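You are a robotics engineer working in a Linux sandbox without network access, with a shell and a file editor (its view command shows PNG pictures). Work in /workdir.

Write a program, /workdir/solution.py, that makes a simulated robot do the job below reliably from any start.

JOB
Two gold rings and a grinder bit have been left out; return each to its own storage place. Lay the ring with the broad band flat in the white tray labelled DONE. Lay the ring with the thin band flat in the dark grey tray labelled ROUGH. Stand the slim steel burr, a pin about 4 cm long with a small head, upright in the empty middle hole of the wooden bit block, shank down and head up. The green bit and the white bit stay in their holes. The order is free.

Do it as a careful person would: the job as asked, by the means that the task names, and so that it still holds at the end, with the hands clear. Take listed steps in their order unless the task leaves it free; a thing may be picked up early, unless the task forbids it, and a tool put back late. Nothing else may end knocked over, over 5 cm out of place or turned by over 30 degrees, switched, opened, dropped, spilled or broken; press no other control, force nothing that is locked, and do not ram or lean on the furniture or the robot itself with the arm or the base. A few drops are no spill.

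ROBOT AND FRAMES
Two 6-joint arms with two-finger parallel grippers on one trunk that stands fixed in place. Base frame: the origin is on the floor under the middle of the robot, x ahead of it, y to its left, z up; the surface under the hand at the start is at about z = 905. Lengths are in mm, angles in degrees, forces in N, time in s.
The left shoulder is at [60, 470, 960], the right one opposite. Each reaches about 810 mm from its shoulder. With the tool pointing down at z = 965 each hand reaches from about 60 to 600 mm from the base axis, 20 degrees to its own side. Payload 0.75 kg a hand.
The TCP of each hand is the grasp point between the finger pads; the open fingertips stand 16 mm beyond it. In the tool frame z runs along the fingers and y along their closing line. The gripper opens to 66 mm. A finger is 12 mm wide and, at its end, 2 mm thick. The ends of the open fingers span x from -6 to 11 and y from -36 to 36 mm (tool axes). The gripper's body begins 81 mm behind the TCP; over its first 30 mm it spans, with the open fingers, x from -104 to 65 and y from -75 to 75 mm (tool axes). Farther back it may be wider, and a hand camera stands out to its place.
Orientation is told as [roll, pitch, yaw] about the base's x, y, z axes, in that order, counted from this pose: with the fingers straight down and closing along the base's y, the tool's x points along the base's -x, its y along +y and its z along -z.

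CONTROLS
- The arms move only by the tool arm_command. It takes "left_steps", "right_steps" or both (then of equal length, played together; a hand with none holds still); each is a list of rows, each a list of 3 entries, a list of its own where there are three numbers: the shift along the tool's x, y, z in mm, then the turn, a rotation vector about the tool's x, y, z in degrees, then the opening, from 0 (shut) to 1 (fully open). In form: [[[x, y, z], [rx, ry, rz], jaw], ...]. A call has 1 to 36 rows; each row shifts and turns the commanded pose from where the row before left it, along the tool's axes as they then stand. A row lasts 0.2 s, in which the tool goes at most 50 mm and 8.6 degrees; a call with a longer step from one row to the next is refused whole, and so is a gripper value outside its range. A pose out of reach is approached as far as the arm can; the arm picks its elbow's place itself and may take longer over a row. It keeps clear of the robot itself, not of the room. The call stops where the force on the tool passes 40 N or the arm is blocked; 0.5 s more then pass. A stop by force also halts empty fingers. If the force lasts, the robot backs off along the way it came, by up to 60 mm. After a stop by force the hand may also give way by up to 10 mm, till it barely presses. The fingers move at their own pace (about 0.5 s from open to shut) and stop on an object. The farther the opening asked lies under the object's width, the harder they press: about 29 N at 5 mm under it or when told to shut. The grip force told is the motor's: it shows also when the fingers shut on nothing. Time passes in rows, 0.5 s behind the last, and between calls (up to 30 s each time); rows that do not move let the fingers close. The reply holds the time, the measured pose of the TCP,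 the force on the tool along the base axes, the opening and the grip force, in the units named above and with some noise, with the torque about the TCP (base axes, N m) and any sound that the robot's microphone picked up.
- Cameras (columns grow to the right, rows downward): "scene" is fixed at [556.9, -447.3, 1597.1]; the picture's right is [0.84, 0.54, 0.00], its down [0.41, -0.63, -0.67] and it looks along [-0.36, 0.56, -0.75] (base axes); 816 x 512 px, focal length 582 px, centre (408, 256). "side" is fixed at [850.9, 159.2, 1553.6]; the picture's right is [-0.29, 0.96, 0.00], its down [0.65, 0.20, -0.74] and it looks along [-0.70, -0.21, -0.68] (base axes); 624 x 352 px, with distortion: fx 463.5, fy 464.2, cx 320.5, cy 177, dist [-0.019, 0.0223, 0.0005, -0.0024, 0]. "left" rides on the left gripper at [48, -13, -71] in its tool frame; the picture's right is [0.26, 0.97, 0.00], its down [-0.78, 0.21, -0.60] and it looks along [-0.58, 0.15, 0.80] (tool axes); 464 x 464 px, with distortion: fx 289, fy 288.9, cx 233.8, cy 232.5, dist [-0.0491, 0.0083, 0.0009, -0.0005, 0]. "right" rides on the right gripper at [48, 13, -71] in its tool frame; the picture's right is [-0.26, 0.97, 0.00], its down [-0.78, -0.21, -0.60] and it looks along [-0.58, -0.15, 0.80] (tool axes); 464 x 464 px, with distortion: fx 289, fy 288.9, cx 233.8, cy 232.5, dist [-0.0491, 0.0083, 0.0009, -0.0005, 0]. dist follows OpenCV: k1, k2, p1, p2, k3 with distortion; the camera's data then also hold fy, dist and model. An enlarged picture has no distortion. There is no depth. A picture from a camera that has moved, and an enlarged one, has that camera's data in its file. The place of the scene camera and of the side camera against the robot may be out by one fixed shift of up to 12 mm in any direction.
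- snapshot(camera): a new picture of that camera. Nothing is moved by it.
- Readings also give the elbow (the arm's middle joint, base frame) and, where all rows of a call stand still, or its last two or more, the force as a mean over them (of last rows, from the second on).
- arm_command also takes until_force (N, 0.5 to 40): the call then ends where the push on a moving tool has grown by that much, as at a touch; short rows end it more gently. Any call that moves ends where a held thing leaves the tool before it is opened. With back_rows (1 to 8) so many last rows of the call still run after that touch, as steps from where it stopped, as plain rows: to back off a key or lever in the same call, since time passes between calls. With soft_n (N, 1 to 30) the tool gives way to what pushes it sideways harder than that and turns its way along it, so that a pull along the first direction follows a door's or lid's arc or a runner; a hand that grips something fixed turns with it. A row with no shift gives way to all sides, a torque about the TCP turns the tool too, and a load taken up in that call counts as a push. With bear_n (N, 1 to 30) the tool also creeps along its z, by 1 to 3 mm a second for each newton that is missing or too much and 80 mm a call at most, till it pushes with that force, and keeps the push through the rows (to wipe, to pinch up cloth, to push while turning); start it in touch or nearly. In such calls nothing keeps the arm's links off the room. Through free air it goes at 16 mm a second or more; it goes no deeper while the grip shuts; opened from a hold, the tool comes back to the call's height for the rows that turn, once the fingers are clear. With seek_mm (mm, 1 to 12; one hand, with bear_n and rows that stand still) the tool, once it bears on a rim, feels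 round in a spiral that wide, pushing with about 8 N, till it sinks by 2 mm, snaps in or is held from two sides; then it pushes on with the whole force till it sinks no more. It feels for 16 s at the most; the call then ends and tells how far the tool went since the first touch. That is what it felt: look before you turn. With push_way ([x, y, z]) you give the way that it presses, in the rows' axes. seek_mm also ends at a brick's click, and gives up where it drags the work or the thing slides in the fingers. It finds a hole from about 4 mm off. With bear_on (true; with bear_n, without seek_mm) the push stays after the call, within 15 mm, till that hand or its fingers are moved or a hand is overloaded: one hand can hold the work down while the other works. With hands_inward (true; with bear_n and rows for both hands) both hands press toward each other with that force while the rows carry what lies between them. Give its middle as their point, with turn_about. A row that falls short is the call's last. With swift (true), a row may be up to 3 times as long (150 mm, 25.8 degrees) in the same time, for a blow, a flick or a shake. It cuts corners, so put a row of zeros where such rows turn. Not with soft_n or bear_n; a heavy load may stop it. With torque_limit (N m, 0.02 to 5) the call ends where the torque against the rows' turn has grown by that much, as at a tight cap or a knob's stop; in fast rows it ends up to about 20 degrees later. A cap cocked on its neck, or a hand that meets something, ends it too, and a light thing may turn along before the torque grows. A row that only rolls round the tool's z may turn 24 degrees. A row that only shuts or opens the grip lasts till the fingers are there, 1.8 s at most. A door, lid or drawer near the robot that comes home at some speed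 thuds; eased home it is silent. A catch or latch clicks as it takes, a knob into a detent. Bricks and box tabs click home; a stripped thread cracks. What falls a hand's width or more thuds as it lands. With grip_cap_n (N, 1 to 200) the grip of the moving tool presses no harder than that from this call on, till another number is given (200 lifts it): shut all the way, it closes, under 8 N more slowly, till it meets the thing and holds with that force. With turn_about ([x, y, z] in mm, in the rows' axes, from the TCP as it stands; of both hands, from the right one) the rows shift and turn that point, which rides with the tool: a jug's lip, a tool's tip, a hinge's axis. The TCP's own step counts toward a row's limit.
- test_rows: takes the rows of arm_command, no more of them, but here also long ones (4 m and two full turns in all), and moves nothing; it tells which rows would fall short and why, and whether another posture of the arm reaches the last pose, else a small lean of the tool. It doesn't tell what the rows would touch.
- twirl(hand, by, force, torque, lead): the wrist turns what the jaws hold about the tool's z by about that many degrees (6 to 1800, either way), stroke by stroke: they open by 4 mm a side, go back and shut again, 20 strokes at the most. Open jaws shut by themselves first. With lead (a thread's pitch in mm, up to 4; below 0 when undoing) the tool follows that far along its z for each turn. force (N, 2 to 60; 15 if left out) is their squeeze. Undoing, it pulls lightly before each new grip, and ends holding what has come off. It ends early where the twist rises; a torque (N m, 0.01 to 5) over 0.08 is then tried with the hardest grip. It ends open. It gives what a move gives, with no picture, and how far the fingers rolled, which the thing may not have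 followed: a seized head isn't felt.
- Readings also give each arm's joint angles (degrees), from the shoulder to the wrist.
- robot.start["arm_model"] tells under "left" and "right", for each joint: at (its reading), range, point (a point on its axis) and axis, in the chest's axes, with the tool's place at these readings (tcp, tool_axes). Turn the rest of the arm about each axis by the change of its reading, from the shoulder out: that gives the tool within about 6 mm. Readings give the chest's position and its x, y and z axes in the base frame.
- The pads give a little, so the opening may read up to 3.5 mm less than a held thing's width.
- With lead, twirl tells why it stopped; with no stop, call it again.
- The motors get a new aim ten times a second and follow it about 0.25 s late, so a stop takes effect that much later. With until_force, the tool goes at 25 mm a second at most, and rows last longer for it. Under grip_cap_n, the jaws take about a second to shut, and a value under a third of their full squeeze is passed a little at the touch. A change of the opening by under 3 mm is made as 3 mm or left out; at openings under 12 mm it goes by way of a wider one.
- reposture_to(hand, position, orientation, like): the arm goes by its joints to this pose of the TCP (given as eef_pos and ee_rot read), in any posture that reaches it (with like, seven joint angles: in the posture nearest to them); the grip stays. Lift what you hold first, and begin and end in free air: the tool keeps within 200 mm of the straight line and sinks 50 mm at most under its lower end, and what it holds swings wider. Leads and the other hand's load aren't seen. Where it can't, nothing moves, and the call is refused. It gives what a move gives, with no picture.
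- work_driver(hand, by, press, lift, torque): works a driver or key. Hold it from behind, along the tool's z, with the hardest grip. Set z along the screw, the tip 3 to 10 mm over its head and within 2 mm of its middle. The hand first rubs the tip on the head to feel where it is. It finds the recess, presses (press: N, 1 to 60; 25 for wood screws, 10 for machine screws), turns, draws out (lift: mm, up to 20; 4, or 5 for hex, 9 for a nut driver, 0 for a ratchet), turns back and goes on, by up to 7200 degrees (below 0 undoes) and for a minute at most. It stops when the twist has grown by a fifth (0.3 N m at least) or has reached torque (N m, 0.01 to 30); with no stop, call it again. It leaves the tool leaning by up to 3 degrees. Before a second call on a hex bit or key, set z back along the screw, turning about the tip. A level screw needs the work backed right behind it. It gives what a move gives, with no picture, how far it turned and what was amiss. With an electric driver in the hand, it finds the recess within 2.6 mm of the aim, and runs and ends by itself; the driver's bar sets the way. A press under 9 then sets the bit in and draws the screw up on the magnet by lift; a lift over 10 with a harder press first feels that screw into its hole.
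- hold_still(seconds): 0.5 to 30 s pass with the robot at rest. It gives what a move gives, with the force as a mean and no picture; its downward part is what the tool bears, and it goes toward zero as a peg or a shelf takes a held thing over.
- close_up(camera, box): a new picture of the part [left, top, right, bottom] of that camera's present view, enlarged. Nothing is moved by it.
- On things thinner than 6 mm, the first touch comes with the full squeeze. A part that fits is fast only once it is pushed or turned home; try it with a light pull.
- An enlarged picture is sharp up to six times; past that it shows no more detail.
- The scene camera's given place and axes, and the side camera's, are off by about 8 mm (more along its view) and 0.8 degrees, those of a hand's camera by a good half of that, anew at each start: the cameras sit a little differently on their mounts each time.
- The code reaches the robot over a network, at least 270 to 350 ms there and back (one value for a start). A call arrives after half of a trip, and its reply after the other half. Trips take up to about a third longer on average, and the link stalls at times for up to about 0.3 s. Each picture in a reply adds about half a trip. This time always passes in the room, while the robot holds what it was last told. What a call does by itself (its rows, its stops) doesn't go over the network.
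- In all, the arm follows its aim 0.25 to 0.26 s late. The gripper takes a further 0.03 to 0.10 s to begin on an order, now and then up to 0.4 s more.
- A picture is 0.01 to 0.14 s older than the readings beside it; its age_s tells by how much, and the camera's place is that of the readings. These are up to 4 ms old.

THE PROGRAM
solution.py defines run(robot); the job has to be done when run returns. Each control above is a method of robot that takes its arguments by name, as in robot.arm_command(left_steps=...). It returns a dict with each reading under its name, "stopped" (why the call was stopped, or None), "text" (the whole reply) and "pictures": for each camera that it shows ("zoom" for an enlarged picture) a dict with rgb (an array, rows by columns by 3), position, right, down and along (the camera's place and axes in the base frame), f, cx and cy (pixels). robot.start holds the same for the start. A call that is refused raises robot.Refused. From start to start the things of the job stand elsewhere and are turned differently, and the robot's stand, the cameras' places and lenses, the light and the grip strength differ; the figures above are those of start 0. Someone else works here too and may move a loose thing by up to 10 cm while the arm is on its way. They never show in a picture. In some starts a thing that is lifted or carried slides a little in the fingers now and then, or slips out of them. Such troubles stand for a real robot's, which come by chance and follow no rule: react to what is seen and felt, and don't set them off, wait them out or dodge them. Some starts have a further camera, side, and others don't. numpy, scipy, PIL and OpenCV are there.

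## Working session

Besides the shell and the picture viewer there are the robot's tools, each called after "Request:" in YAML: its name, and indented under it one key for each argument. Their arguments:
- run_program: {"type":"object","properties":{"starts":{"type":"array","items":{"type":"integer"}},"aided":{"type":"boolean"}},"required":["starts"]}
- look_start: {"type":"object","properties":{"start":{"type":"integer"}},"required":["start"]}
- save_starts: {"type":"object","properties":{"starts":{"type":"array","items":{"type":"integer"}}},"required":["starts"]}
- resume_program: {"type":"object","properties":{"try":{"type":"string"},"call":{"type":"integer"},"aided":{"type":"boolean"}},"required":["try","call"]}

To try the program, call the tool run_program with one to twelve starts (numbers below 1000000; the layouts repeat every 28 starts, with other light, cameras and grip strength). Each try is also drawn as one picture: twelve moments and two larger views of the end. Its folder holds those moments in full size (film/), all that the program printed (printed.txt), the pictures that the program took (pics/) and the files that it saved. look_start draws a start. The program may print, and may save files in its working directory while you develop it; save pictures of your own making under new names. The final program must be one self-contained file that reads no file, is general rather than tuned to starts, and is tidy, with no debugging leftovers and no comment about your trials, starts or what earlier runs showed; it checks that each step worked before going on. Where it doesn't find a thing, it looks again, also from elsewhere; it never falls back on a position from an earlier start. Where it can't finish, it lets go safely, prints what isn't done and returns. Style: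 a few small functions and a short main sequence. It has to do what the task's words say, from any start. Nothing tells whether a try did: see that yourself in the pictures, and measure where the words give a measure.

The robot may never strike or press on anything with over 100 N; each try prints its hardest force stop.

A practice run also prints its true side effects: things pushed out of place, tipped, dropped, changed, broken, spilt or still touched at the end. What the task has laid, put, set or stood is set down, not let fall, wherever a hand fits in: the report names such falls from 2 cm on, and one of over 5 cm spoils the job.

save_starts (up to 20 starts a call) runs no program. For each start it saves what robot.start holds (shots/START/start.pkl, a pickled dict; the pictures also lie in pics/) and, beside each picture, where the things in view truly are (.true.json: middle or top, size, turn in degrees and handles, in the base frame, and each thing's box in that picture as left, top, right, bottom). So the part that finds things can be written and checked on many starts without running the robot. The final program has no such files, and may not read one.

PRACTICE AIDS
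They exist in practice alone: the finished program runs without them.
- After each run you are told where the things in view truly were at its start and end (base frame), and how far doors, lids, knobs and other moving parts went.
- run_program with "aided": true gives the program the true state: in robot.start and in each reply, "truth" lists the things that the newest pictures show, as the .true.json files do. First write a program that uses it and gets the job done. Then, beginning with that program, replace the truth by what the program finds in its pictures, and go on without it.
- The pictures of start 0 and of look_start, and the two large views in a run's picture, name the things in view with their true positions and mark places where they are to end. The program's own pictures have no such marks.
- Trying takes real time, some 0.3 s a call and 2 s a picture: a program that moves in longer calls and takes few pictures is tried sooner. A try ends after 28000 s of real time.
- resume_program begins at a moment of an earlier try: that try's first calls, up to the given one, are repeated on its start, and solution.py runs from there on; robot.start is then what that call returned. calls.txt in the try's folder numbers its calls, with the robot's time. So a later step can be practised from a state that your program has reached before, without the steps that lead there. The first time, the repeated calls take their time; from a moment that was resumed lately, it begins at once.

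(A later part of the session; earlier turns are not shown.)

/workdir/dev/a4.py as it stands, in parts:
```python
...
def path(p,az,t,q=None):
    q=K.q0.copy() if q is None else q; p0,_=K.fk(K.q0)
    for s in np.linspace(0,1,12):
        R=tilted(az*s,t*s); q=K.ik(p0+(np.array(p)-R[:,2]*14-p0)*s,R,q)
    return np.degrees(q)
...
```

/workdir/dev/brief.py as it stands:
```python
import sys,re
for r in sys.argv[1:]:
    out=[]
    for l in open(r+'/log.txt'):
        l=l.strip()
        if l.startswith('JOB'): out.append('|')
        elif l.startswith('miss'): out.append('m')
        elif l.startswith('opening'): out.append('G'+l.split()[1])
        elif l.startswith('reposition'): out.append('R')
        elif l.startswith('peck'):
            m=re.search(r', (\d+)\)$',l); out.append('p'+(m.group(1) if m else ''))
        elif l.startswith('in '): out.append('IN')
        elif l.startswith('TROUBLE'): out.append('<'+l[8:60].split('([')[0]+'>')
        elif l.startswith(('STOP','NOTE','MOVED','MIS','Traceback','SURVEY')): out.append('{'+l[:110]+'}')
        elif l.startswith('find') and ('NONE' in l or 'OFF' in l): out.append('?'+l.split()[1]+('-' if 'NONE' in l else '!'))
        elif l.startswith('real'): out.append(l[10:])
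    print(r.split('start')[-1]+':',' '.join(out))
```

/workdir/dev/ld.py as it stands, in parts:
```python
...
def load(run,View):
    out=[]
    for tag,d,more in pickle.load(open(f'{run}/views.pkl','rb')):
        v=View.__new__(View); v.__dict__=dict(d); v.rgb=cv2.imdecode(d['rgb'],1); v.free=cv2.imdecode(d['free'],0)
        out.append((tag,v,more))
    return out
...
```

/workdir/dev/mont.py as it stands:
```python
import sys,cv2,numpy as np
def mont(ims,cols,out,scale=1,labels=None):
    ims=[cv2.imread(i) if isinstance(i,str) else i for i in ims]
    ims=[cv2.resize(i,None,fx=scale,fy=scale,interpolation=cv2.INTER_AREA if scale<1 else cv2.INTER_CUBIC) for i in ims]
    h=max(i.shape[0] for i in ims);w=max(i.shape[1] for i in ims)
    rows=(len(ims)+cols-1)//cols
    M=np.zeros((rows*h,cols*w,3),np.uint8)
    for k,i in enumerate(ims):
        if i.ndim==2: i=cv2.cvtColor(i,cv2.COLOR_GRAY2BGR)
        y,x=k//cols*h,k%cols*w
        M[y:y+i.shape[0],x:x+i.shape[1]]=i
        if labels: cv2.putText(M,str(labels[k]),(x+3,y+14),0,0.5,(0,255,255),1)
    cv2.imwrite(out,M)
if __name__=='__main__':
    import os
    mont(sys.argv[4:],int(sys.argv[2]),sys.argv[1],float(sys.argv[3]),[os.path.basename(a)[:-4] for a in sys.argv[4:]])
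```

Request:
run_program:
  starts: [41,42,44,45,46,47,50,51,53,55]
  aided: true

```text
start 41: the program ran to its end; ended at 1241 s after 563 calls; force stops 0; side effects: none; picture: runs/021_start41/film.png
truly, at the start (base frame, mm): broad cast ring middle [323.0, 107.0, 908.0], turned 80.0 degrees; white ring tray top [394.0, 267.0, 908.0], turned 153.0 degrees; rough ring middle [272.0, -48.0, 907.0], turned 133.0 degrees; grey ring tray top [391.0, 2.0, 908.0], turned -85.0 degrees; steel burr bit middle [339.0, -100.0, 908.0], turned 90.0 degrees; bit block middle hole top [395.0, -288.0, 915.0], turned -41.0 degrees; green rubber point middle [372.0, -270.0, 936.0], turned -41.0 degrees; white felt bob middle [418.0, -308.0, 935.0], turned -41.0 degrees; wooden bit block middle [395.0, -288.0, 915.0], turned -41.0 degrees; grey ring tray middle [391.0, 2.0, 913.0], turned -85.0 degrees; white ring tray middle [394.0, 267.0, 913.0], turned 153.0 degrees; blow gun trigger middle [522.0, -213.0, 914.0], turned to -0.0 degrees (shut 0.0, open 14.0); blue blow gun middle [546.0, -185.0, 914.0], turned 90.0 degrees; wooden ring stick middle [518.0, 60.0, 916.0], turned 94.0 degrees; red rouge bar middle [600.0, -10.0, 916.0], turned 100.0 degrees; blue blow gun hose middle [618.0, -298.0, 910.0]
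truly, at the end (base frame, mm): broad cast ring middle [391.0, 265.0, 912.0], turned 102.0 degrees; white ring tray top [392.0, 263.0, 908.0], turned 153.0 degrees; rough ring middle [387.0, -2.0, 911.0], turned 154.0 degrees; grey ring tray top [389.0, 0.0, 908.0], turned -85.0 degrees; steel burr bit middle [398.0, -288.0, 934.0], turned 111.0 degrees; bit block middle hole top [396.0, -288.0, 915.0], turned -41.0 degrees; green rubber point middle [374.0, -270.0, 935.0], turned -41.0 degrees; white felt bob middle [419.0, -308.0, 935.0], turned -41.0 degrees; wooden bit block middle [396.0, -288.0, 915.0], turned -41.0 degrees; white ring tray middle [392.0, 263.0, 913.0], turned 153.0 degrees; bench scale tare button middle [534.0, 525.0, 924.0], slid to -0.0 (shut 0.0, open 2.0); blow gun trigger middle [522.0, -213.0, 914.0], turned to -0.0 degrees (shut 0.0, open 14.0); red air cock middle [558.0, -520.0, 967.0], turned to 90.0 degrees (shut 0.0, open 90.0); blue blow gun middle [546.0, -185.0, 914.0], turned 90.0 degrees; blue blow gun hose middle [618.0, -298.0, 910.0]; yellow polishing cloth middle [602.0, 202.0, 906.0], its own corners [[690.0, 118.0, 906.0], [686.0, 285.0, 907.0], [519.0, 283.0, 908.0], [522.0, 117.0, 906.0]], 100% lying open
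truly, parts that move: blow gun trigger turns from 0 (shut) to 14 (open) degrees: -0 at the start, -0 to -0 on the way, -0 at the end; bench scale tare button slides from 0 (shut) to 2 (open) mm: -0 at the start, -0 to -0 on the way, -0 at the end; press ram slides from 0 (shut) to 42 (open) mm: 0 at the start, 0 to 0 on the way, 0 at the end; red air cock turns from 0 (shut) to 90 (open) degrees: 90 at the start, 90 to 90 on the way, 90 at the end
Not done: the burr does not stand in the block (no way was found to lay the burr within reach).

start 42: the program ran to its end; ended at 435 s after 194 calls; force stops 0; side effects: none; picture: runs/021_start42/film.png
truly, at the start (base frame, mm): broad cast ring middle [304.0, 95.0, 908.0], turned -17.0 degrees; white ring tray top [348.0, 253.0, 908.0], turned -113.0 degrees; rough ring middle [299.0, 51.0, 907.0], turned -94.0 degrees; grey ring tray top [440.0, 0.0, 908.0], turned 90.0 degrees; steel burr bit middle [339.0, -100.0, 908.0], turned 90.0 degrees; bit block middle hole top [362.0, -241.0, 915.0], turned 169.0 degrees; white felt bob middle [333.0, -235.0, 935.0], turned 169.0 degrees; green rubber point middle [391.0, -245.0, 936.0], turned 169.0 degrees; wooden bit block middle [362.0, -241.0, 915.0], turned 169.0 degrees; white ring tray middle [348.0, 253.0, 913.0], turned -113.0 degrees; grey ring tray middle [440.0, 0.0, 913.0], turned 90.0 degrees; wooden ring stick middle [518.0, 60.0, 916.0], turned 94.0 degrees; blow gun trigger middle [522.0, -213.0, 914.0], turned to -0.0 degrees (shut 0.0, open 14.0); blue blow gun middle [546.0, -185.0, 914.0], turned 90.0 degrees; red rouge bar middle [600.0, -10.0, 916.0], turned 100.0 degrees; yellow polishing cloth middle [602.0, 202.0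, 906.0], its own corners [[690.0, 118.0, 906.0], [686.0, 285.0, 907.0], [519.0, 283.0, 908.0], [522.0, 117.0, 906.0]], 100% lying open
truly, at the end (base frame, mm): broad cast ring middle [347.0, 249.0, 912.0], turned 7.0 degrees; white ring tray top [346.0, 249.0, 908.0], turned -113.0 degrees; rough ring middle [445.0, 23.0, 911.0], turned -107.0 degrees; grey ring tray top [444.0, 4.0, 908.0], turned 90.0 degrees; steel burr bit middle [363.0, -239.0, 934.0], turned 141.0 degrees; bit block middle hole top [362.0, -240.0, 915.0], turned 169.0 degrees; white felt bob middle [332.0, -234.0, 935.0], turned 169.0 degrees; green rubber point middle [390.0, -244.0, 936.0], turned 169.0 degrees; white ring tray middle [346.0, 249.0, 913.0], turned -113.0 degrees; wooden bit block middle [362.0, -240.0, 915.0], turned 169.0 degrees; red air cock middle [558.0, -520.0, 967.0], turned to 90.0 degrees (shut 0.0, open 90.0); blow gun trigger middle [522.0, -213.0, 914.0], turned to -0.0 degrees (shut 0.0, open 14.0); blue blow gun middle [546.0, -185.0, 914.0], turned 90.0 degrees; blue blow gun hose middle [618.0, -298.0, 910.0]; yellow polishing cloth middle [602.0, 202.0, 906.0], its own corners [[690.0, 118.0, 906.0], [686.0, 285.0, 907.0], [519.0, 283.0, 908.0], [522.0, 117.0, 906.0]], 100% lying open; lot card middle [380.0, 760.0, 905.0], turned -94.0 degrees
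truly, parts that move: blow gun trigger turns from 0 (shut) to 14 (open) degrees: -0 at the start, -0 to -0 on the way, -0 at the end; red air cock turns from 0 (shut) to 90 (open) degrees: 90 at the start, 90 to 90 on the way, 90 at the end; bench scale tare button slides from 0 (shut) to 2 (open) mm: -0 at the start, -0 to -0 on the way, -0 at the end; press ram slides from 0 (shut) to 42 (open) mm: 0 at the start, 0 to 0 on the way, 0 at the end

start 44: the program ran to its end; ended at 565 s after 267 calls; force stops 0; side effects: none; picture: runs/021_start44/film.png
truly, at the start (base frame, mm): broad cast ring middle [232.0, 188.0, 908.0], turned 24.0 degrees; white ring tray top [373.0, 153.0, 908.0], turned -88.0 degrees; rough ring middle [305.0, 71.0, 907.0], turned -60.0 degrees; grey ring tray top [400.0, -12.0, 908.0], turned -178.0 degrees; steel burr bit middle [339.0, -100.0, 908.0], turned 90.0 degrees; bit block middle hole top [412.0, -184.0, 915.0], turned -104.0 degrees; green rubber point middle [418.0, -156.0, 936.0], turned -104.0 degrees; white ring tray middle [373.0, 153.0, 913.0], turned -88.0 degrees; white felt bob middle [405.0, -213.0, 935.0], turned -104.0 degrees; grey ring tray middle [400.0, -12.0, 913.0], turned -178.0 degrees; wooden bit block middle [412.0, -184.0, 915.0], turned -104.0 degrees; wooden ring stick middle [518.0, 60.0, 916.0], turned 94.0 degrees; blow gun trigger middle [522.0, -213.0, 914.0], turned to -0.0 degrees (shut 0.0, open 14.0); blue blow gun middle [546.0, -185.0, 914.0], turned 90.0 degrees; red rouge bar middle [600.0, -10.0, 916.0], turned 100.0 degrees; yellow polishing cloth middle [602.0, 202.0, 906.0], its own corners [[690.0, 118.0, 906.0], [686.0, 285.0, 907.0], [519.0, 283.0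, 908.0], [522.0, 117.0, 906.0]], 100% lying open
truly, at the end (base frame, mm): broad cast ring middle [372.0, 162.0, 912.0], turned 42.0 degrees; white ring tray top [375.0, 153.0, 908.0], turned -86.0 degrees; rough ring middle [387.0, 0.0, 911.0], turned -67.0 degrees; grey ring tray top [397.0, -15.0, 908.0], turned -178.0 degrees; steel burr bit middle [415.0, -182.0, 934.0], turned 94.0 degrees; bit block middle hole top [413.0, -183.0, 915.0], turned -104.0 degrees; white felt bob middle [406.0, -212.0, 935.0], turned -104.0 degrees; wooden bit block middle [413.0, -183.0, 915.0], turned -104.0 degrees; white ring tray middle [375.0, 153.0, 913.0], turned -86.0 degrees; green rubber point middle [420.0, -155.0, 936.0], turned -104.0 degrees; red air cock middle [558.0, -520.0, 967.0], turned to 90.0 degrees (shut 0.0, open 90.0); bench scale tare button middle [534.0, 525.0, 924.0], slid to -0.0 (shut 0.0, open 2.0); blow gun trigger middle [522.0, -213.0, 914.0], turned to -0.0 degrees (shut 0.0, open 14.0); blue blow gun middle [546.0, -185.0, 914.0], turned 90.0 degrees; blue blow gun hose middle [618.0, -298.0, 910.0]; yellow polishing cloth middle [602.0, 202.0, 906.0], its own corners [[690.0, 118.0, 906.0], [686.0, 285.0, 907.0], [519.0, 283.0, 908.0], [522.0, 117.0, 906.0]], 100% lying open
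truly, parts that move: blow gun trigger turns from 0 (shut) to 14 (open) degrees: -0 at the start, -0 to -0 on the way, -0 at the end; red air cock turns from 0 (shut) to 90 (open) degrees: 90 at the start, 90 to 90 on the way, 90 at the end; bench scale tare button slides from 0 (shut) to 2 (open) mm: -0 at the start, -0 to -0 on the way, -0 at the end

start 45: the program ran to its end; ended at 2455 s after 1189 calls; force stops 0; side effects: bit block was pushed out of place; picture: runs/021_start45/film.png
truly, at the start (base frame, mm): broad cast ring middle [303.0, 95.0, 908.0], turned -120.0 degrees; white ring tray top [341.0, 275.0, 908.0], turned 176.0 degrees; rough ring middle [247.0, -1.0, 907.0], turned -111.0 degrees; grey ring tray top [418.0, 57.0, 908.0], turned -97.0 degrees; steel burr bit middle [339.0, -100.0, 908.0], turned 90.0 degrees; bit block middle hole top [412.0, -195.0, 915.0], turned 149.0 degrees; white felt bob middle [386.0, -179.0, 935.0], turned 149.0 degrees; white ring tray middle [341.0, 275.0, 913.0], turned 176.0 degrees; grey ring tray middle [418.0, 57.0, 913.0], turned -97.0 degrees; wooden bit block middle [412.0, -195.0, 915.0], turned 149.0 degrees; green rubber point middle [437.0, -209.0, 936.0], turned 149.0 degrees; wooden ring stick middle [518.0, 60.0, 916.0], turned 94.0 degrees; blow gun trigger middle [522.0, -213.0, 914.0], turned to -0.0 degrees (shut 0.0, open 14.0); yellow polishing cloth middle [602.0, 202.0, 906.0], its own corners [[690.0, 118.0, 906.0], [686.0, 285.0, 907.0], [519.0, 283.0, 908.0], [522.0, 117.0, 906.0]], 100% lying open; blue blow gun middle [546.0, -185.0, 914.0], turned 90.0 degrees; red rouge bar middle [600.0, -10.0, 916.0], turned 100.0 degrees
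truly, at the end (base frame, mm): broad cast ring middle [338.0, 275.0, 912.0], turned -94.0 degrees; white ring tray top [339.0, 272.0, 908.0], turned 176.0 degrees; rough ring middle [400.0, 65.0, 911.0], turned -88.0 degrees; grey ring tray top [416.0, 55.0, 908.0], turned -97.0 degrees; steel burr bit middle [472.0, -130.0, 934.0], turned 87.0 degrees; bit block middle hole top [472.0, -128.0, 915.0], turned -152.0 degrees; white ring tray middle [339.0, 272.0, 913.0], turned 176.0 degrees; white felt bob middle [444.0, -142.0, 935.0], turned -149.0 degrees; red air cock middle [558.0, -520.0, 967.0], turned to 90.0 degrees (shut 0.0, open 90.0); blow gun trigger middle [522.0, -213.0, 914.0], turned to -0.0 degrees (shut 0.0, open 14.0); wooden bit block middle [472.0, -128.0, 915.0], turned -152.0 degrees; blue blow gun middle [546.0, -185.0, 914.0], turned 90.0 degrees; green rubber point middle [499.0, -112.0, 935.0], turned -144.0 degrees; grey ring tray middle [416.0, 55.0, 913.0], turned -97.0 degrees; blue blow gun hose middle [618.0, -298.0, 910.0]; yellow polishing cloth middle [602.0, 202.0, 906.0], its own corners [[690.0, 118.0, 906.0], [686.0, 285.0, 907.0], [519.0, 283.0, 908.0], [522.0, 117.0, 906.0]], 100% lying open
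truly, parts that move: blow gun trigger turns from 0 (shut) to 14 (open) degrees: -0 at the start, -0 to -0 on the way, -0 at the end; red air cock turns from 0 (shut) to 90 (open) degrees: 90 at the start, 90 to 90 on the way, 90 at the end; bench scale tare button slides from 0 (shut) to 2 (open) mm: -0 at the start, -0 to -0 on the way, -0 at the end

start 46: the program ran to its end; ended at 534 s after 242 calls; force stops 0; side effects: none; picture: runs/021_start46/film.png
truly, at the start (base frame, mm): broad cast ring middle [283.0, 177.0, 908.0], turned -172.0 degrees; white ring tray top [379.0, 300.0, 908.0], turned 0.0 degrees; rough ring middle [323.0, 0.0, 907.0], turned -171.0 degrees; grey ring tray top [440.0, 50.0, 908.0], turned 90.0 degrees; steel burr bit middle [339.0, -50.0, 908.0], turned 90.0 degrees; bit block middle hole top [412.0, -240.0, 915.0], turned -59.0 degrees; green rubber point middle [396.0, -216.0, 936.0], turned -59.0 degrees; white ring tray middle [379.0, 300.0, 913.0], turned 0.0 degrees; grey ring tray middle [440.0, 50.0, 913.0], turned 90.0 degrees; wooden bit block middle [412.0, -240.0, 915.0], turned -59.0 degrees; white felt bob middle [427.0, -266.0, 935.0], turned -59.0 degrees; wooden ring stick middle [518.0, 110.0, 916.0], turned 94.0 degrees; blow gun trigger middle [522.0, -163.0, 914.0], turned to -0.0 degrees (shut 0.0, open 14.0); blue blow gun middle [546.0, -135.0, 914.0], turned 90.0 degrees; yellow polishing cloth middle [602.0, 252.0, 906.0], its own corners [[690.0, 168.0, 906.0], [686.0, 335.0, 907.0], [519.0, 333.0, 908.0], [522.0, 167.0, 906.0]], 100% lying open; red rouge bar middle [600.0, 40.0, 916.0], turned 100.0 degrees
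truly, at the end (base frame, mm): broad cast ring middle [373.0, 297.0, 912.0], turned -160.0 degrees; white ring tray top [378.0, 296.0, 908.0], turned 0.0 degrees; rough ring middle [436.0, 47.0, 911.0], turned -161.0 degrees; grey ring tray top [439.0, 51.0, 908.0], turned 90.0 degrees; steel burr bit middle [410.0, -239.0, 934.0], turned 57.0 degrees; bit block middle hole top [411.0, -240.0, 915.0], turned -59.0 degrees; white ring tray middle [378.0, 296.0, 913.0], turned 0.0 degrees; white felt bob middle [427.0, -266.0, 935.0], turned -59.0 degrees; green rubber point middle [396.0, -216.0, 935.0], turned -59.0 degrees; wooden bit block middle [411.0, -240.0, 915.0], turned -59.0 degrees; red air cock middle [558.0, -470.0, 967.0], turned to 90.0 degrees (shut 0.0, open 90.0); bench scale tare button middle [534.0, 575.0, 924.0], slid to -0.0 (shut 0.0, open 2.0); blow gun trigger middle [522.0, -163.0, 914.0], turned to -0.0 degrees (shut 0.0, open 14.0); blue blow gun middle [546.0, -135.0, 914.0], turned 90.0 degrees; vice jaw middle [232.0, -770.0, 975.0], slid to -0.0 (shut 0.0, open 80.0); cotton polishing mop middle [560.0, -656.0, 1020.0], turned to 0.0 degrees (shut 0.0, open 360.0)
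truly, parts that move: blow gun trigger turns from 0 (shut) to 14 (open) degrees: -0 at the start, -0 to -0 on the way, -0 at the end; red air cock turns from 0 (shut) to 90 (open) degrees: 90 at the start, 90 to 90 on the way, 90 at the end; vice jaw slides from 0 (shut) to 80 (open) mm: -0 at the start, -0 to -0 on the way, -0 at the end; bench scale tare button slides from 0 (shut) to 2 (open) mm: -0 at the start, -0 to -0 on the way, -0 at the end; cotton polishing mop turns from 0 (shut) to 360 (open) degrees: 0 at the start, 0 to 0 on the way, 0 at the end

start 47: the program ran to its end; ended at 488 s after 219 calls; force stops 0; side effects: none; picture: runs/021_start47/film.png
truly, at the start (base frame, mm): broad cast ring middle [264.0, 71.0, 908.0], turned 50.0 degrees; white ring tray top [415.0, 244.0, 908.0], turned -81.0 degrees; rough ring middle [286.0, -13.0, 907.0], turned -45.0 degrees; grey ring tray top [407.0, -18.0, 908.0], turned -173.0 degrees; steel burr bit middle [339.0, -100.0, 908.0], turned 90.0 degrees; bit block middle hole top [424.0, -252.0, 915.0], turned -91.0 degrees; green rubber point middle [424.0, -223.0, 936.0], turned -91.0 degrees; white felt bob middle [423.0, -282.0, 935.0], turned -91.0 degrees; wooden bit block middle [424.0, -252.0, 915.0], turned -91.0 degrees; grey ring tray middle [407.0, -18.0, 913.0], turned -173.0 degrees; white ring tray middle [415.0, 244.0, 913.0], turned -81.0 degrees; blow gun trigger middle [522.0, -213.0, 914.0], turned to -0.0 degrees (shut 0.0, open 14.0); wooden ring stick middle [518.0, 60.0, 916.0], turned 94.0 degrees; blue blow gun middle [546.0, -185.0, 914.0], turned 90.0 degrees; red rouge bar middle [600.0, -10.0, 916.0], turned 100.0 degrees; blue blow gun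 hose middle [618.0, -298.0, 910.0]
truly, at the end (base frame, mm): broad cast ring middle [414.0, 244.0, 912.0], turned 83.0 degrees; white ring tray top [415.0, 244.0, 908.0], turned -81.0 degrees; rough ring middle [408.0, -20.0, 911.0], turned -52.0 degrees; grey ring tray top [409.0, -19.0, 908.0], turned -172.0 degrees; steel burr bit middle [425.0, -254.0, 934.0], turned 120.0 degrees; bit block middle hole top [424.0, -254.0, 915.0], turned -91.0 degrees; white felt bob middle [423.0, -284.0, 935.0], turned -91.0 degrees; green rubber point middle [423.0, -225.0, 935.0], turned -91.0 degrees; wooden bit block middle [424.0, -254.0, 915.0], turned -91.0 degrees; white ring tray middle [415.0, 244.0, 913.0], turned -81.0 degrees; red air cock middle [558.0, -520.0, 967.0], turned to 90.0 degrees (shut 0.0, open 90.0); blow gun trigger middle [522.0, -213.0, 914.0], turned to -0.0 degrees (shut 0.0, open 14.0); blue blow gun middle [546.0, -185.0, 914.0], turned 90.0 degrees; blue blow gun hose middle [618.0, -298.0, 910.0]; yellow polishing cloth middle [602.0, 202.0, 906.0], its own corners [[690.0, 118.0, 906.0], [686.0, 285.0, 907.0], [519.0, 283.0, 908.0], [522.0, 117.0, 906.0]], 100% lying open; grey ring tray middle [409.0, -19.0, 913.0], turned -172.0 degrees
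truly, parts that move: blow gun trigger turns from 0 (shut) to 14 (open) degrees: -0 at the start, -0 to -0 on the way, -0 at the end; red air cock turns from 0 (shut) to 90 (open) degrees: 90 at the start, 90 to 90 on the way, 90 at the end; press ram slides from 0 (shut) to 42 (open) mm: 0 at the start, 0 to 0 on the way, 0 at the end; bench scale tare button slides from 0 (shut) to 2 (open) mm: -0 at the start, -0 to -0 on the way, -0 at the end

start 50: the program ran to its end; ended at 611 s after 287 calls; force stops 0; side effects: none; picture: runs/021_start50/film.png
truly, at the start (base frame, mm): broad cast ring middle [281.0, 279.0, 908.0], turned -155.0 degrees; white ring tray top [401.0, 339.0, 908.0], turned 0.0 degrees; rough ring middle [303.0, 71.0, 907.0], turned 60.0 degrees; grey ring tray top [440.0, 50.0, 908.0], turned 90.0 degrees; steel burr bit middle [339.0, -50.0, 908.0], turned 90.0 degrees; bit block middle hole top [350.0, -212.0, 915.0], turned -74.0 degrees; white ring tray middle [401.0, 339.0, 913.0], turned 0.0 degrees; green rubber point middle [341.0, -184.0, 936.0], turned -74.0 degrees; wooden bit block middle [350.0, -212.0, 915.0], turned -74.0 degrees; white felt bob middle [358.0, -241.0, 935.0], turned -74.0 degrees; grey ring tray middle [440.0, 50.0, 913.0], turned 90.0 degrees; yellow polishing cloth middle [602.0, 252.0, 906.0], its own corners [[690.0, 168.0, 906.0], [686.0, 335.0, 907.0], [519.0, 333.0, 908.0], [522.0, 167.0, 906.0]], 100% lying open; blow gun trigger middle [522.0, -163.0, 914.0], turned to -0.0 degrees (shut 0.0, open 14.0); wooden ring stick middle [518.0, 110.0, 916.0], turned 94.0 degrees; blue blow gun middle [546.0, -135.0, 914.0], turned 90.0 degrees; bench scale tare button middle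 [534.0, 575.0, 924.0], slid to -0.0 (shut 0.0, open 2.0)
truly, at the end (base frame, mm): broad cast ring middle [396.0, 343.0, 912.0], turned -131.0 degrees; white ring tray top [402.0, 340.0, 908.0], turned 0.0 degrees; rough ring middle [440.0, 67.0, 911.0], turned 72.0 degrees; grey ring tray top [440.0, 48.0, 908.0], turned 90.0 degrees; steel burr bit middle [353.0, -211.0, 934.0], turned 90.0 degrees; bit block middle hole top [353.0, -210.0, 915.0], turned -74.0 degrees; white felt bob middle [361.0, -239.0, 935.0], turned -74.0 degrees; white ring tray middle [402.0, 340.0, 913.0], turned 0.0 degrees; wooden bit block middle [353.0, -210.0, 915.0], turned -74.0 degrees; green rubber point middle [344.0, -183.0, 936.0], turned -74.0 degrees; red air cock middle [558.0, -470.0, 967.0], turned to 90.0 degrees (shut 0.0, open 90.0); blow gun trigger middle [522.0, -163.0, 914.0], turned to -0.0 degrees (shut 0.0, open 14.0); blue blow gun middle [546.0, -135.0, 914.0], turned 90.0 degrees; vice jaw middle [232.0, -770.0, 975.0], slid to -0.0 (shut 0.0, open 80.0); cotton polishing mop middle [560.0, -656.0, 1020.0], turned to 0.0 degrees (shut 0.0, open 360.0); yellow polishing cloth middle [602.0, 252.0, 906.0], its own corners [[690.0, 168.0, 906.0], [686.0, 335.0, 907.0], [519.0, 333.0, 908.0], [522.0, 167.0, 906.0]], 100% lying open
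truly, parts that move: blow gun trigger turns from 0 (shut) to 14 (open) degrees: -0 at the start, -0 to -0 on the way, -0 at the end; bench scale tare button slides from 0 (shut) to 2 (open) mm: -0 at the start, -0 to -0 on the way, -0 at the end; red air cock turns from 0 (shut) to 90 (open) degrees: 90 at the start, 90 to 90 on the way, 90 at the end; press ram slides from 0 (shut) to 42 (open) mm: 0 at the start, 0 to 0 on the way, 0 at the end; vice jaw slides from 0 (shut) to 80 (open) mm: -0 at the start, -0 to -0 on the way, -0 at the end; cotton polishing mop turns from 0 (shut) to 360 (open) degrees: 0 at the start, 0 to 0 on the way, 0 at the end

start 51: the program ran to its end; ended at 20 s after 12 calls; force stops 0; side effects: none; picture: runs/021_start51/film.png
truly, at the start (base frame, mm): broad cast ring middle [316.0, 227.0, 908.0], turned 122.0 degrees; white ring tray top [417.0, 336.0, 908.0], turned 5.0 degrees; rough ring middle [252.0, 54.0, 907.0], turned -12.0 degrees; grey ring tray top [399.0, 75.0, 908.0], turned 91.0 degrees; steel burr bit middle [339.0, -50.0, 908.0], turned 90.0 degrees; bit block middle hole top [430.0, -209.0, 915.0], turned 87.0 degrees; grey ring tray middle [399.0, 75.0, 913.0], turned 91.0 degrees; white felt bob middle [432.0, -179.0, 935.0], turned 87.0 degrees; white ring tray middle [417.0, 336.0, 913.0], turned 5.0 degrees; green rubber point middle [429.0, -238.0, 936.0], turned 87.0 degrees; wooden bit block middle [430.0, -209.0, 915.0], turned 87.0 degrees; wooden ring stick middle [518.0, 110.0, 916.0], turned 94.0 degrees; blow gun trigger middle [522.0, -163.0, 914.0], turned to -0.0 degrees (shut 0.0, open 14.0); blue blow gun middle [546.0, -135.0, 914.0], turned 90.0 degrees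; yellow polishing cloth middle [602.0, 252.0, 906.0], its own corners [[690.0, 168.0, 906.0], [686.0, 335.0, 907.0], [519.0, 333.0, 908.0], [522.0, 167.0, 906.0]], 100% lying open; red rouge bar middle [600.0, 40.0, 916.0], turned 100.0 degrees
truly, at the end (base frame, mm): broad cast ring middle [316.0, 227.0, 908.0], turned 122.0 degrees; white ring tray top [417.0, 336.0, 908.0], turned 5.0 degrees; rough ring middle [252.0, 54.0, 907.0], turned -12.0 degrees; grey ring tray top [399.0, 75.0, 908.0], turned 91.0 degrees; steel burr bit middle [339.0, -50.0, 908.0], turned 90.0 degrees; bit block middle hole top [430.0, -209.0, 915.0], turned 87.0 degrees; grey ring tray middle [399.0, 75.0, 913.0], turned 91.0 degrees; green rubber point middle [429.0, -238.0, 936.0], turned 87.0 degrees; wooden ring stick middle [518.0, 110.0, 916.0], turned 94.0 degrees; wooden bit block middle [430.0, -209.0, 915.0], turned 87.0 degrees; white felt bob middle [432.0, -179.0, 935.0], turned 87.0 degrees; red air cock middle [558.0, -470.0, 967.0], turned to 90.0 degrees (shut 0.0, open 90.0); white ring tray middle [417.0, 336.0, 913.0], turned 5.0 degrees; red rouge bar middle [600.0, 40.0, 916.0], turned 100.0 degrees; blow gun trigger middle [522.0, -163.0, 914.0], turned to -0.0 degrees (shut 0.0, open 14.0); blue blow gun middle [546.0, -135.0, 914.0], turned 90.0 degrees
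truly, parts that move: blow gun trigger turns from 0 (shut) to 14 (open) degrees: -0 at the start, -0 to -0 on the way, -0 at the end; vice jaw slides from 0 (shut) to 80 (open) mm: -0 at the start, -0 to -0 on the way, -0 at the end; press ram slides from 0 (shut) to 42 (open) mm: 0 at the start, 0 to 0 on the way, 0 at the end; red air cock turns from 0 (shut) to 90 (open) degrees: 90 at the start, 90 to 90 on the way, 90 at the end
6, in call
    r = f(**kw); s.n += 1; s.note(r)
           ~~~~~~~~~~~~^^
Refused: row 1 steps farther than a row can; nothing moved

start 53: the program ran to its end; ended at 493 s after 216 calls; force stops 0; side effects: none; picture: runs/021_start53/film.png
truly, at the start (base frame, mm): broad cast ring middle [339.0, 75.0, 908.0], turned -76.0 degrees; white ring tray top [322.0, 284.0, 908.0], turned 30.0 degrees; rough ring middle [291.0, -23.0, 907.0], turned -66.0 degrees; grey ring tray top [436.0, -28.0, 908.0], turned 90.0 degrees; steel burr bit middle [339.0, -100.0, 908.0], turned 90.0 degrees; bit block middle hole top [355.0, -279.0, 915.0], turned 21.0 degrees; green rubber point middle [328.0, -290.0, 936.0], turned 21.0 degrees; white felt bob middle [383.0, -268.0, 935.0], turned 21.0 degrees; wooden bit block middle [355.0, -279.0, 915.0], turned 21.0 degrees; grey ring tray middle [436.0, -28.0, 913.0], turned 90.0 degrees; white ring tray middle [322.0, 284.0, 913.0], turned 30.0 degrees; blow gun trigger middle [522.0, -213.0, 914.0], turned to -0.0 degrees (shut 0.0, open 14.0); blue blow gun middle [546.0, -185.0, 914.0], turned 90.0 degrees; wooden ring stick middle [518.0, 60.0, 916.0], turned 94.0 degrees; red rouge bar middle [600.0, -10.0, 916.0], turned 100.0 degrees; blue blow gun hose middle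 [618.0, -298.0, 910.0]
truly, at the end (base frame, mm): broad cast ring middle [321.0, 284.0, 912.0], turned -51.0 degrees; white ring tray top [323.0, 285.0, 908.0], turned 30.0 degrees; rough ring middle [417.0, -32.0, 911.0], turned -81.0 degrees; grey ring tray top [431.0, -27.0, 908.0], turned 89.0 degrees; steel burr bit middle [355.0, -278.0, 934.0], turned -169.0 degrees; bit block middle hole top [355.0, -279.0, 915.0], turned 21.0 degrees; green rubber point middle [329.0, -290.0, 936.0], turned 21.0 degrees; white ring tray middle [323.0, 285.0, 913.0], turned 30.0 degrees; white felt bob middle [383.0, -268.0, 935.0], turned 21.0 degrees; wooden bit block middle [355.0, -279.0, 915.0], turned 21.0 degrees; red air cock middle [558.0, -520.0, 967.0], turned to 90.0 degrees (shut 0.0, open 90.0); blow gun trigger middle [522.0, -213.0, 914.0], turned to -0.0 degrees (shut 0.0, open 14.0); blue blow gun middle [546.0, -185.0, 914.0], turned 90.0 degrees; blue blow gun hose middle [618.0, -298.0, 910.0]; yellow polishing cloth middle [602.0, 202.0, 906.0], its own corners [[690.0, 118.0, 906.0], [686.0, 285.0, 907.0], [519.0, 283.0, 908.0], [522.0, 117.0, 906.0]], 100% lying open; grey ring tray middle [431.0, -27.0, 913.0], turned 89.0 degrees
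truly, parts that move: blow gun trigger turns from 0 (shut) to 14 (open) degrees: -0 at the start, -0 to -0 on the way, -0 at the end; red air cock turns from 0 (shut) to 90 (open) degrees: 90 at the start, 90 to 90 on the way, 90 at the end; bench scale tare button slides from 0 (shut) to 2 (open) mm: -0 at the start, -0 to -0 on the way, -0 at the end; press ram slides from 0 (shut) to 42 (open) mm: 0 at the start, 0 to 0 on the way, 0 at the end

start 55: the program ran to its end; ended at 553 s after 251 calls; force stops 0; side effects: none; picture: runs/021_start55/film.png
truly, at the start (base frame, mm): broad cast ring middle [297.0, 163.0, 908.0], turned -171.0 degrees; white ring tray top [394.0, 271.0, 908.0], turned 40.0 degrees; rough ring middle [386.0, 124.0, 907.0], turned 98.0 degrees; grey ring tray top [411.0, -16.0, 908.0], turned -177.0 degrees; steel burr bit middle [339.0, -100.0, 908.0], turned 90.0 degrees; bit block middle hole top [376.0, -265.0, 915.0], turned -28.0 degrees; grey ring tray middle [411.0, -16.0, 913.0], turned -177.0 degrees; green rubber point middle [350.0, -252.0, 936.0], turned -28.0 degrees; white ring tray middle [394.0, 271.0, 913.0], turned 40.0 degrees; wooden bit block middle [376.0, -265.0, 915.0], turned -28.0 degrees; white felt bob middle [402.0, -279.0, 935.0], turned -28.0 degrees; wooden ring stick middle [518.0, 60.0, 916.0], turned 94.0 degrees; blow gun trigger middle [522.0, -213.0, 914.0], turned to -0.0 degrees (shut 0.0, open 14.0); blue blow gun middle [546.0, -185.0, 914.0], turned 90.0 degrees; red rouge bar middle [600.0, -10.0, 916.0], turned 100.0 degrees; yellow polishing cloth middle [602.0, 202.0, 906.0], its own corners [[690.0, 118.0, 906.0], [686.0, 285.0, 907.0], [519.0, 283.0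, 908.0], [522.0, 117.0, 906.0]], 100% lying open
truly, at the end (base frame, mm): broad cast ring middle [383.0, 266.0, 912.0], turned -168.0 degrees; white ring tray top [392.0, 267.0, 908.0], turned 40.0 degrees; rough ring middle [406.0, -16.0, 911.0], turned 83.0 degrees; grey ring tray top [408.0, -19.0, 908.0], turned -177.0 degrees; steel burr bit middle [378.0, -266.0, 934.0], turned 104.0 degrees; bit block middle hole top [376.0, -265.0, 915.0], turned -28.0 degrees; green rubber point middle [351.0, -253.0, 935.0], turned -28.0 degrees; white felt bob middle [403.0, -279.0, 935.0], turned -28.0 degrees; wooden bit block middle [376.0, -265.0, 915.0], turned -28.0 degrees; white ring tray middle [392.0, 267.0, 913.0], turned 40.0 degrees; red air cock middle [558.0, -520.0, 967.0], turned to 90.0 degrees (shut 0.0, open 90.0); bench scale tare button middle [534.0, 525.0, 924.0], slid to -0.0 (shut 0.0, open 2.0); blow gun trigger middle [522.0, -213.0, 914.0], turned to -0.0 degrees (shut 0.0, open 14.0); blue blow gun middle [546.0, -185.0, 914.0], turned 90.0 degrees; blue blow gun hose middle [618.0, -298.0, 910.0]; yellow polishing cloth middle [602.0, 202.0, 906.0], its own corners [[690.0, 118.0, 906.0], [686.0, 285.0, 907.0], [519.0, 283.0, 908.0], [522.0, 117.0, 906.0]], 100% lying open
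truly, parts that move: blow gun trigger turns from 0 (shut) to 14 (open) degrees: -0 at the start, -0 to -0 on the way, -0 at the end; red air cock turns from 0 (shut) to 90 (open) degrees: 90 at the start, 90 to 90 on the way, 90 at the end; bench scale tare button slides from 0 (shut) to 2 (open) mm: -0 at the start, -0 to -0 on the way, -0 at the end; press ram slides from 0 (shut) to 42 (open) mm: 0 at the start, 0 to 0 on the way, 0 at the end
```

```bash
cd /workdir; python3 dev/brief.py runs/021* | sed 's/?white! ?grey! <the white tray was taken for the grey tray >/SWT/; s/?broad! ?thin! <the broad ring was taken for the thin ring >/SWR/' | cut -c1-1100; cat runs/021_start51/log.txt | cut -c1-150; tail -3 runs/021_start51/calls.txt | cut -c1-400
```

```text
41: {SURVEY 1} SWT | m m G18.7 | m m G19.4 | R <the burr is not lying where it was > R m G1.4 m G1.8 <the block's empty hole is not in sight > m m <the burr is not lying where it was > m G3.6 <the burr was not gripped > m m <the burr is not lying where it was > | | | m m m m G1.8 <the block's empty hole is not in sight > m m m G1.8 p1 p2 p2 p3 IN ?burr- {SURVEY 2} ?burr- ?burr- ?burr- ?burr! <no way was found to lay the burr within reach > ?burr! <no way was found to lay the burr within reach > ?burr! <no way was found to lay the burr within reach > ?burr! <no way was found to lay the burr within reach > 1843 cpu 207
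42: {SURVEY 1} | m G18.7 | m G19.4 | m m G2.2 p2 p2 p3 IN | | | 698 cpu 80
44: {SURVEY 1} SWT SWR | m m G20.5 | m G19.8 | R m G1.7 m m m G1.7 p3 p3 p3 p4 IN | | | 863 cpu 83
45: {SURVEY 1} SWT | m G19.9 | m G19.0 | m G2.0 p6 p6 p6 p6 p6 <the block's empty hole is not in sight > m G2.5 p3 p2 p2 p2 p2 p2 p2 p2 p2 <the burr does not go into the hole > R m G1.7 m m m m G2.0 <the block's empty hole is not in sight > m G1.7 <the block's empty hole is not in sight > m m m m G2.0 p4 p4 p3 p3 p3 p3 p3 p3 p3 <the burr does not go into the hole > | | | m m G3.9 <the burr was not gripped > m m m G1.4 p3 p4 p3 p4 p3 p3 p3 p4 p4 <the burr does not go into the hole > m m G2.0 <the block's empty hole is not in sight > m m G2.0 p4 p4 p4 p4 p4 p4 p4 p4 p3 <the burr does not go into the hole > m m m G2.0 p3 IN 3870 cpu 130
46: {SURVEY 1} SWR | m m G18.6 | m G20.1 | R m m G1.9 <the burr is not lying where it was > <the burr is not lying where it was > m G1.5 p2 IN | | | 784 cpu 88
47: {SURVEY 1} SWT SWR | m m G19.9 | m G20.3 | R m G2.0 m G2.0 p3 IN | | | 752 cpu 82
50: {SURVEY 1} SWR | m m m G20.0 | m m G19.7 | R m m m G1.5 m m m m G1.3 p1 p1 p0 IN | | | 884 cpu 86
51: {Traceback (most recent call last):} 28 cpu 3
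53: {SURVEY 1} SWR | m G19.8 | m G19.1 | R m G1.8 m m G1.4 p11 IN | | | 723 cpu 79
55: {SURVEY 1} SWT SWR | m m G19.2 | m m G18.8 | R m m G2.0 m m G2.0 p6 p8 IN | | | 829 cpu 85
mount [ 3.9  -2.39 -5.12]
bias [ 4.48 -1.42 -3.52  2.46] [85, 92, 36, 100, 0, 59]
Traceback (most recent call last):
  File "solution.py", line 1119, in run
    _run(Spy(robot))
    ~~~~^^^^^^^^^^^^
  File "solution.py", line 1069, in run
    persist(cell, lambda: cell.survey() or True, 2)
    ~~~~~~~^^^^^^^^^^^^^^^^^^^^^^^^^^^^^^^^^^^^^^^^
  File "solution.py", line 1055, in persist
    if step():
       ~~~~^^
  File "solution.py", line 1069, in <lambda>
    persist(cell, lambda: cell.survey() or True, 2)
                          ~~~~~~~~~~~^^
  File "solution.py", line 721, in survey
    rise(self.take(hand))
         ~~~~~~~~~^^^^^^
  File "solution.py", line 704, in take
    travel(other, pose_at([260, 380 * other.side], 170, 0))
    ~~~~~~^^^^^^^^^^^^^^^^^^^^^^^^^^^^^^^^^^^^^^^^^^^^^^^^^
  File "solution.py", line 672, in travel
    hand.move(lifted(goal, height), pace)
    ~~~~~~~~~^^^^^^^^^^^^^^^^^^^^^^^^^^^^
  File "solution.py", line 280, in move
    self.send(led + [led[-1], self.aim])
    ~~~~~~~~~^^^^^^^^^^^^^^^^^^^^^^^^^^^
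  File "solution.py", line 264, in send
    reply = self.robot.arm_command(**{self.name + "_steps": rows[first:first + 36]})
  File "solution.py", line 1106, in call
    r = f(**kw); s.n += 1; s.note(r)
Refused: row 1 steps farther than a row can; nothing moved

real time 28 cpu 3
9 14.6 s snapshot
10 17.7 s arm_command
11 18.0 s snapshot
```

```bash
cd /workdir; grep -v 'rods' runs/021_start45/log.txt | sed -n '/JOB the burr/,$p' | cut -c1-130 | head -150
```

```text
JOB the burr does not stand in the block
 find block right 0.64 [ 413.01 -189.78] h150 t0.01 d[1. 5.]
 find burr right 0.57 [341.97 -88.15] h4 t0.56 d[ 3. 12.]
  sight burr 0.51 [337.49 -91.41] h0 t0.51 d[-2.  9.]
   touch [ 4.   -0.33 -0.91 -6.02 -6.98 -9.53 -9.51 -9.59]
  sight burr 0.55 [335.92 -93.87] h1 t0.52 d[-3.  6.]
  miss [0.87 0.79 0.07] [0.   0.   9.59] 0.46007367968559265
  opening 2.0
  end [ 9.35 -0.15  9.98] 0.88
  heading 59.92374277114869 ahead 38.42313913485979 block 149.92374277114868
  hole [ 424.61 -209.36  925.  ] 0.84
  hole [ 421.16 -213.98  925.  ] 0.83
  end [ 9.49  0.   10.13] 0.73
   touch [ 2.32 10.11  1.87  0.62  0.43  0.49]
  triang [ 428.22 -205.18  919.02] touch [ 423.4  -202.14  919.5 ]
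  hole [ 428.15 -204.45  919.5 ] 0.74
   touch [ 3.46  0.56 -0.34 -0.22 -0.31]
  peck 0.3 [ 2.09 -1.25 -0.31] ([441.0, -209.0, 944.0], 6)
  hole [ 431.3  -201.41  919.34] 0.8
   touch [2.7  1.58 0.22 0.34 0.15]
  peck 0.9 [ 1.88 -0.96  0.14] ([443.0, -206.0, 944.0], 6)
  hole [ 434.67 -198.84  919.41] 0.78
   touch [ 3.34  1.3   0.6   0.81  0.21 -0.07  0.  ]
  peck -0.3 [ 2.4  -0.84 -0.01] ([447.0, -203.0, 944.0], 6)
  hole [ 438.55 -195.86  919.4 ] 0.78
   touch [ 4.91  1.94  1.54  0.03 -0.08  0.24]
  peck 0.3 [ 2.65 -1.29  0.22] ([451.0, -200.0, 944.0], 6)
  hole [ 442.06 -192.65  919.52] 0.76
  end [ 9.19 -0.02  9.84] 0.7
   touch [2.84 1.43 0.32 1.05 0.64 0.25 0.56]
  peck 1.4 [ 4.01 -2.09  0.55] ([456.0, -196.0, 944.0], 6)
  hole [ 443.   -188.94  919.79] 0.44
TROUBLE the block's empty hole is not in sight ([456.0, -197.0, 947.0], 7)
   touch [12.99  9.55  8.85  6.24  5.04  0.95 -1.57 -3.89 -5.32 -9.37 -8.93 -9.51 -9.59 -9.64]
 find block right 0.67 [ 431.28 -181.  ] h164 t0.02 d[0. 5.]
 find burr right 0.54 [339.49 -86.57] h4 t0.60 d[ 2. 11.]
  sight burr 0.54 [335.31 -89.97] h0 t0.54 d[-2.  8.]
   touch [ 4.82  2.76  0.71 -1.47 -6.2  -7.2  -7.56 -9.01 -9.39 -9.37]
  sight burr 0.53 [334.1  -93.01] h-0 t0.53 d[-3.  5.]
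  miss [1.09 1.57 0.32] [0.   0.   9.37] -0.546698123216629
  opening 2.5
  end [10.38 -0.28 10.97] 0.91
  heading 73.87804084271193 ahead 37.878176335134334 block 163.87804084271193
  hole [ 442.82 -199.73  925.  ] 0.8
  hole [ 441.63 -205.27  925.  ] 0.77
  end [10.61 -0.18 11.19] 0.69
   touch [ 4.99  1.95  0.41 -0.67 -0.89 -0.97]
  triang [ 446.95 -192.79  916.87] touch [ 440.82 -191.75  915.89]
  hole [ 447.41 -190.67  915.89] 0.77
   touch [ 3.94  0.94  5.77 -0.21 -0.21 -0.18]
  peck 0.3 [ 1.42  0.06 -0.18] ([458.0, -195.0, 944.0], 3)
  hole [ 450.54 -187.54  915.8 ] 0.74
  end [10.71 -0.32 11.26] 0.7
   touch [ 4.62  0.52  3.19 -0.05  0.05 -0.13]
  peck 0.9 [ 1.32 -0.28 -0.15] ([461.0, -192.0, 944.0], 2)
  hole [ 453.7  -185.81  915.72] 0.75
  end [10.72 -0.33 11.27] 0.81
   touch [ 2.92  4.63  0.51 -0.01  0.21  0.02]
  peck -0.3 [ 0.56 -0.6   0.01] ([464.0, -191.0, 944.0], 2)
  hole [ 456.58 -183.88  915.73] 0.74
  end [10.63 -0.03 11.22] 0.71
   touch [2.09 0.37 0.28 0.12]
  peck 0.3 [ 0.36 -1.18  0.12] ([468.0, -190.0, 944.0], 2)
  hole [ 459.3  -181.37  915.79] 0.76
  end [10.71 -0.1  11.29] 0.94
   touch [3.19 0.43 0.14 0.16]
  peck 1.4 [ 1.41 -0.98  0.15] ([471.0, -186.0, 944.0], 2)
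  hole [ 461.54 -176.67  915.86] 0.61
  end [10.66 -0.75 11.18] 0.68
   touch [3.2  0.76 0.78 0.31 0.21 0.21]
  peck 0.6 [ 2.1  -1.14  0.19] ([472.0, -181.0, 944.0], 2)
  hole [ 464.15 -172.23  915.96] 0.74
  end [10.71 -0.07 11.3 ] 0.89
   touch [ 3.79  1.55  0.16  0.15 -0.13]
  peck -0.8 [-0.02 -0.42 -0.13] ([474.0, -179.0, 944.0], 2)
  hole [ 465.21 -169.37  915.89] 0.75
  end [10.76 -0.14 11.34] 0.83
   touch [2.16 0.55 0.67 0.26 0.07 0.01]
  peck 0.0 [ 0.85 -0.51  0.01] ([476.0, -175.0, 944.0], 2)
  hole [ 466.89 -165.16  915.89] 0.74
  end [10.69 -0.03 11.29] 0.66
   touch [3.9  1.16 0.55 0.66 0.18 0.29 0.3 ]
  peck 1.0 [ 2.61 -1.05  0.3 ] ([478.0, -169.0, 944.0], 2)
TROUBLE the burr does not go into the hole ([478.0, -169.0, 944.0], 2)
   touch [12.31 10.56  9.86  4.84  2.13 -1.3  -2.18 -6.22 -7.52 -9.35 -9.43 -9.48]
 find block right 0.65 [ 449.94 -163.39] h3 t0.12 d[-0.  5.]
 find burr right 0.55 [336.75 -86.46] h3 t0.63 d[ 4. 12.]
  reposition [336.75 -86.46 905.     2.74   0.  ] [ 340.  -60.  905. -100.    0.]
  sight burr 0.49 [336.07 -88.28] h-1 t0.61 d[ 3. 10.]
   touch [12.6   8.52  6.22  5.92  2.43  1.64  1.04  1.05  0.95]
  sight burr 0.56 [334.55 -89.4 ] h-1 t0.43 d[2. 9.]
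  miss [0.38 1.37 0.31] [ 0.    0.   -0.95] -0.696689173579216
  opening 1.7
   touch [15.85 11.74 11.54  7.22  5.21  4.11  0.19  0.29  0.19]
 find block right 0.67 [ 450.3  -163.18] h3 t0.20 d[0. 5.]
 find burr right 0.53 [341.15 -56.13] h-100 t0.27 d[ 3. 13.]
  sight burr 0.48 [332.43 -63.25] h-100 t0.53 d[-6.  6.]
   touch [12.15 10.01  7.05  5.53  1.74 -0.    0.   -0.05]
  sight burr 0.54 [332.4  -64.05] h-100 t0.72 d[-6.  5.]
  miss [2.27 1.49 0.35] [0.   0.   0.05] 0.1564233899116516
   touch [ 3.41  0.04 -0.25 -0.36]
  sight burr 0.50 [332.18 -64.11] h-99 t0.78 d[-6.  5.]
  miss [1.9  0.23 0.14] [0.   0.   0.42] 0.3932747393846512
   touch [3.   0.46 0.21 0.44]
  sight burr 0.52 [333.03 -64.47] h-99 t0.68 d[-5.  5.]
  miss [1.23 0.96 0.55] [ 0.    0.   -0.02] 0.6439086645841599
   touch [ 0.93 -0.38 -0.47 -0.58]
  sight burr 0.53 [332.83 -64.25] h-98 t0.69 d[-5.  5.]
  miss [0.81 0.29 0.21] [0.   0.   0.56] 0.6413860470056534
  opening 2.0
  end [11.63 -0.06 10.87] 0.85
  heading 93.11828798055649 ahead 38.15359200854826 block 3.118287980556488
  hole [ 469.98 -162.56  925.  ] 0.62
  hole [ 471.28 -158.52  925.  ] 0.6
  end [11.81 -0.16 11.01] 0.52
   touch [  1.8    0.5   -2.52  -5.15  -7.47  -9.47 -10.94]
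  triang [ 470.3  -164.6   927.37] touch [ 462.41 -165.32  916.42]
  hole [ 467.12 -145.94  916.42] 0.4
TROUBLE the block's empty hole is not in sight ([474.0, -171.0, 951.0], 4)
   touch [16.75 11.9  11.02  7.71  6.07  2.89  1.39 -1.15 -1.15 -1.12]
 find block right 0.65 [ 450.02 -163.7 ] h3 t0.16 d[0. 4.]
 find burr right 0.54 [340.48 -55.21] h-98 t0.37 d[ 2. 14.]
  sight burr 0.51 [331.73 -63.4 ] h-98 t0.42 d[-6.  6.]
   touch [12.08 10.28  5.93  5.98  1.57  0.77 -0.53 -0.94 -1.03]
  sight burr 0.52 [331.58 -64.26] h-98 t0.64 d[-6.  5.]
  miss [1.15 0.72 0.41] [0.   0.   1.03] 0.31646791845560074
  opening 1.7
  end [13.29 -0.39 11.85] 0.84
  heading 93.27811354398727 ahead 38.12591537117108 block 3.278113543987274
  hole [ 469.58 -163.29  925.  ] 0.64
  hole [ 470.71 -159.42  925.  ] 0.6
  end [13.48 -0.46 11.99] 0.55
   touch [  3.21  -0.17  -0.65  -2.86  -6.09  -9.    -8.1  -11.2 ]
  triang [ 469.72 -165.97  927.72] touch [ 463.14 -167.07  916.51]
  hole [ 466.95 -143.28  916.51] 0.39
TROUBLE the block's empty hole is not in sight ([474.0, -173.0, 952.0], 4)
   touch [13.72  9.82  8.62  7.46  2.6   2.92 -0.42 -0.85 -0.72]
 find block right 0.67 [ 449.92 -163.42] h3 t0.19 d[-0.  5.]
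 find burr right 0.46 [341.08 -54.48] h-99 t0.32 d[ 3. 14.]
 find grey tray right 0.71 [419.11  67.06] h82 t-0.75 d[ 3. 12.]
  sight burr 0.48 [332.72 -62.47] h-101 t0.30 d[-5.  6.]
   touch [14.05 10.23  8.49  7.19  2.52  1.76  0.42  0.46  0.14]
  sight burr 0.59 [332.3  -62.78] h-96 t0.50 d[-6.  5.]
  miss [2.6  0.01 0.83] [ 0.    0.   -0.14] 5.516260609030724
   touch [ 2.18 -1.29 -1.47 -1.64]
  sight burr 0.60 [332.65 -63.72] h-96 t0.38 d[-5.  4.]
  miss [2.04 0.78 0.14] [0.   0.   1.51] -0.15967612713575363
   touch [4.47 1.71 0.03 0.05 0.06]
  sight burr 0.57 [332.47 -63.8 ] h-96 t0.41 d[-6.  4.]
  miss [1.24 1.09 0.25] [0.   0.   1.45] 0.3546062707901001
```

```bash
cd /workdir; cat > dev/tagged.py <<'E'
import sys; sys.path.insert(0,'/workdir/dev')
from ld import *
class View: pass
for r in sys.argv[2:]:
    print(r,[k for k,(t,v,m) in enumerate(load('runs/'+r,View)) if t+m.get('name','') in sys.argv[1].split(',')])
E
python3 dev/tagged.py hole 021_start45 021_start41; python3 dev/tagged.py closeblock 021_start41;  python3 dev/tagged.py sightburr 021_start41 021_start46
```

```text
021_start45 [33, 34, 36, 37, 38, 39, 40, 41, 47, 48, 50, 51, 52, 53, 54, 55, 56, 57, 58, 71, 72, 74, 80, 81, 83, 93, 94, 96, 97, 98, 99, 100, 101, 102, 103, 104, 122, 123, 125, 126, 127, 128, 129, 130, 131, 132, 133, 140, 141, 143, 150, 151, 153, 154, 155, 156, 157, 158, 159, 160, 161, 169, 170, 172]
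021_start41 [44, 73, 74, 76, 84, 85, 87, 88, 89, 90]
021_start41 [14, 30, 35, 39, 45, 51, 55, 65, 77, 91, 107, 109, 111]
021_start41 [33, 34, 37, 38, 41, 42, 47, 48, 49, 50, 53, 54, 57, 58, 59, 60, 67, 68, 69, 70, 71, 79, 80, 81, 82]
021_start46 [31, 32, 33, 36, 39, 42, 43]
```

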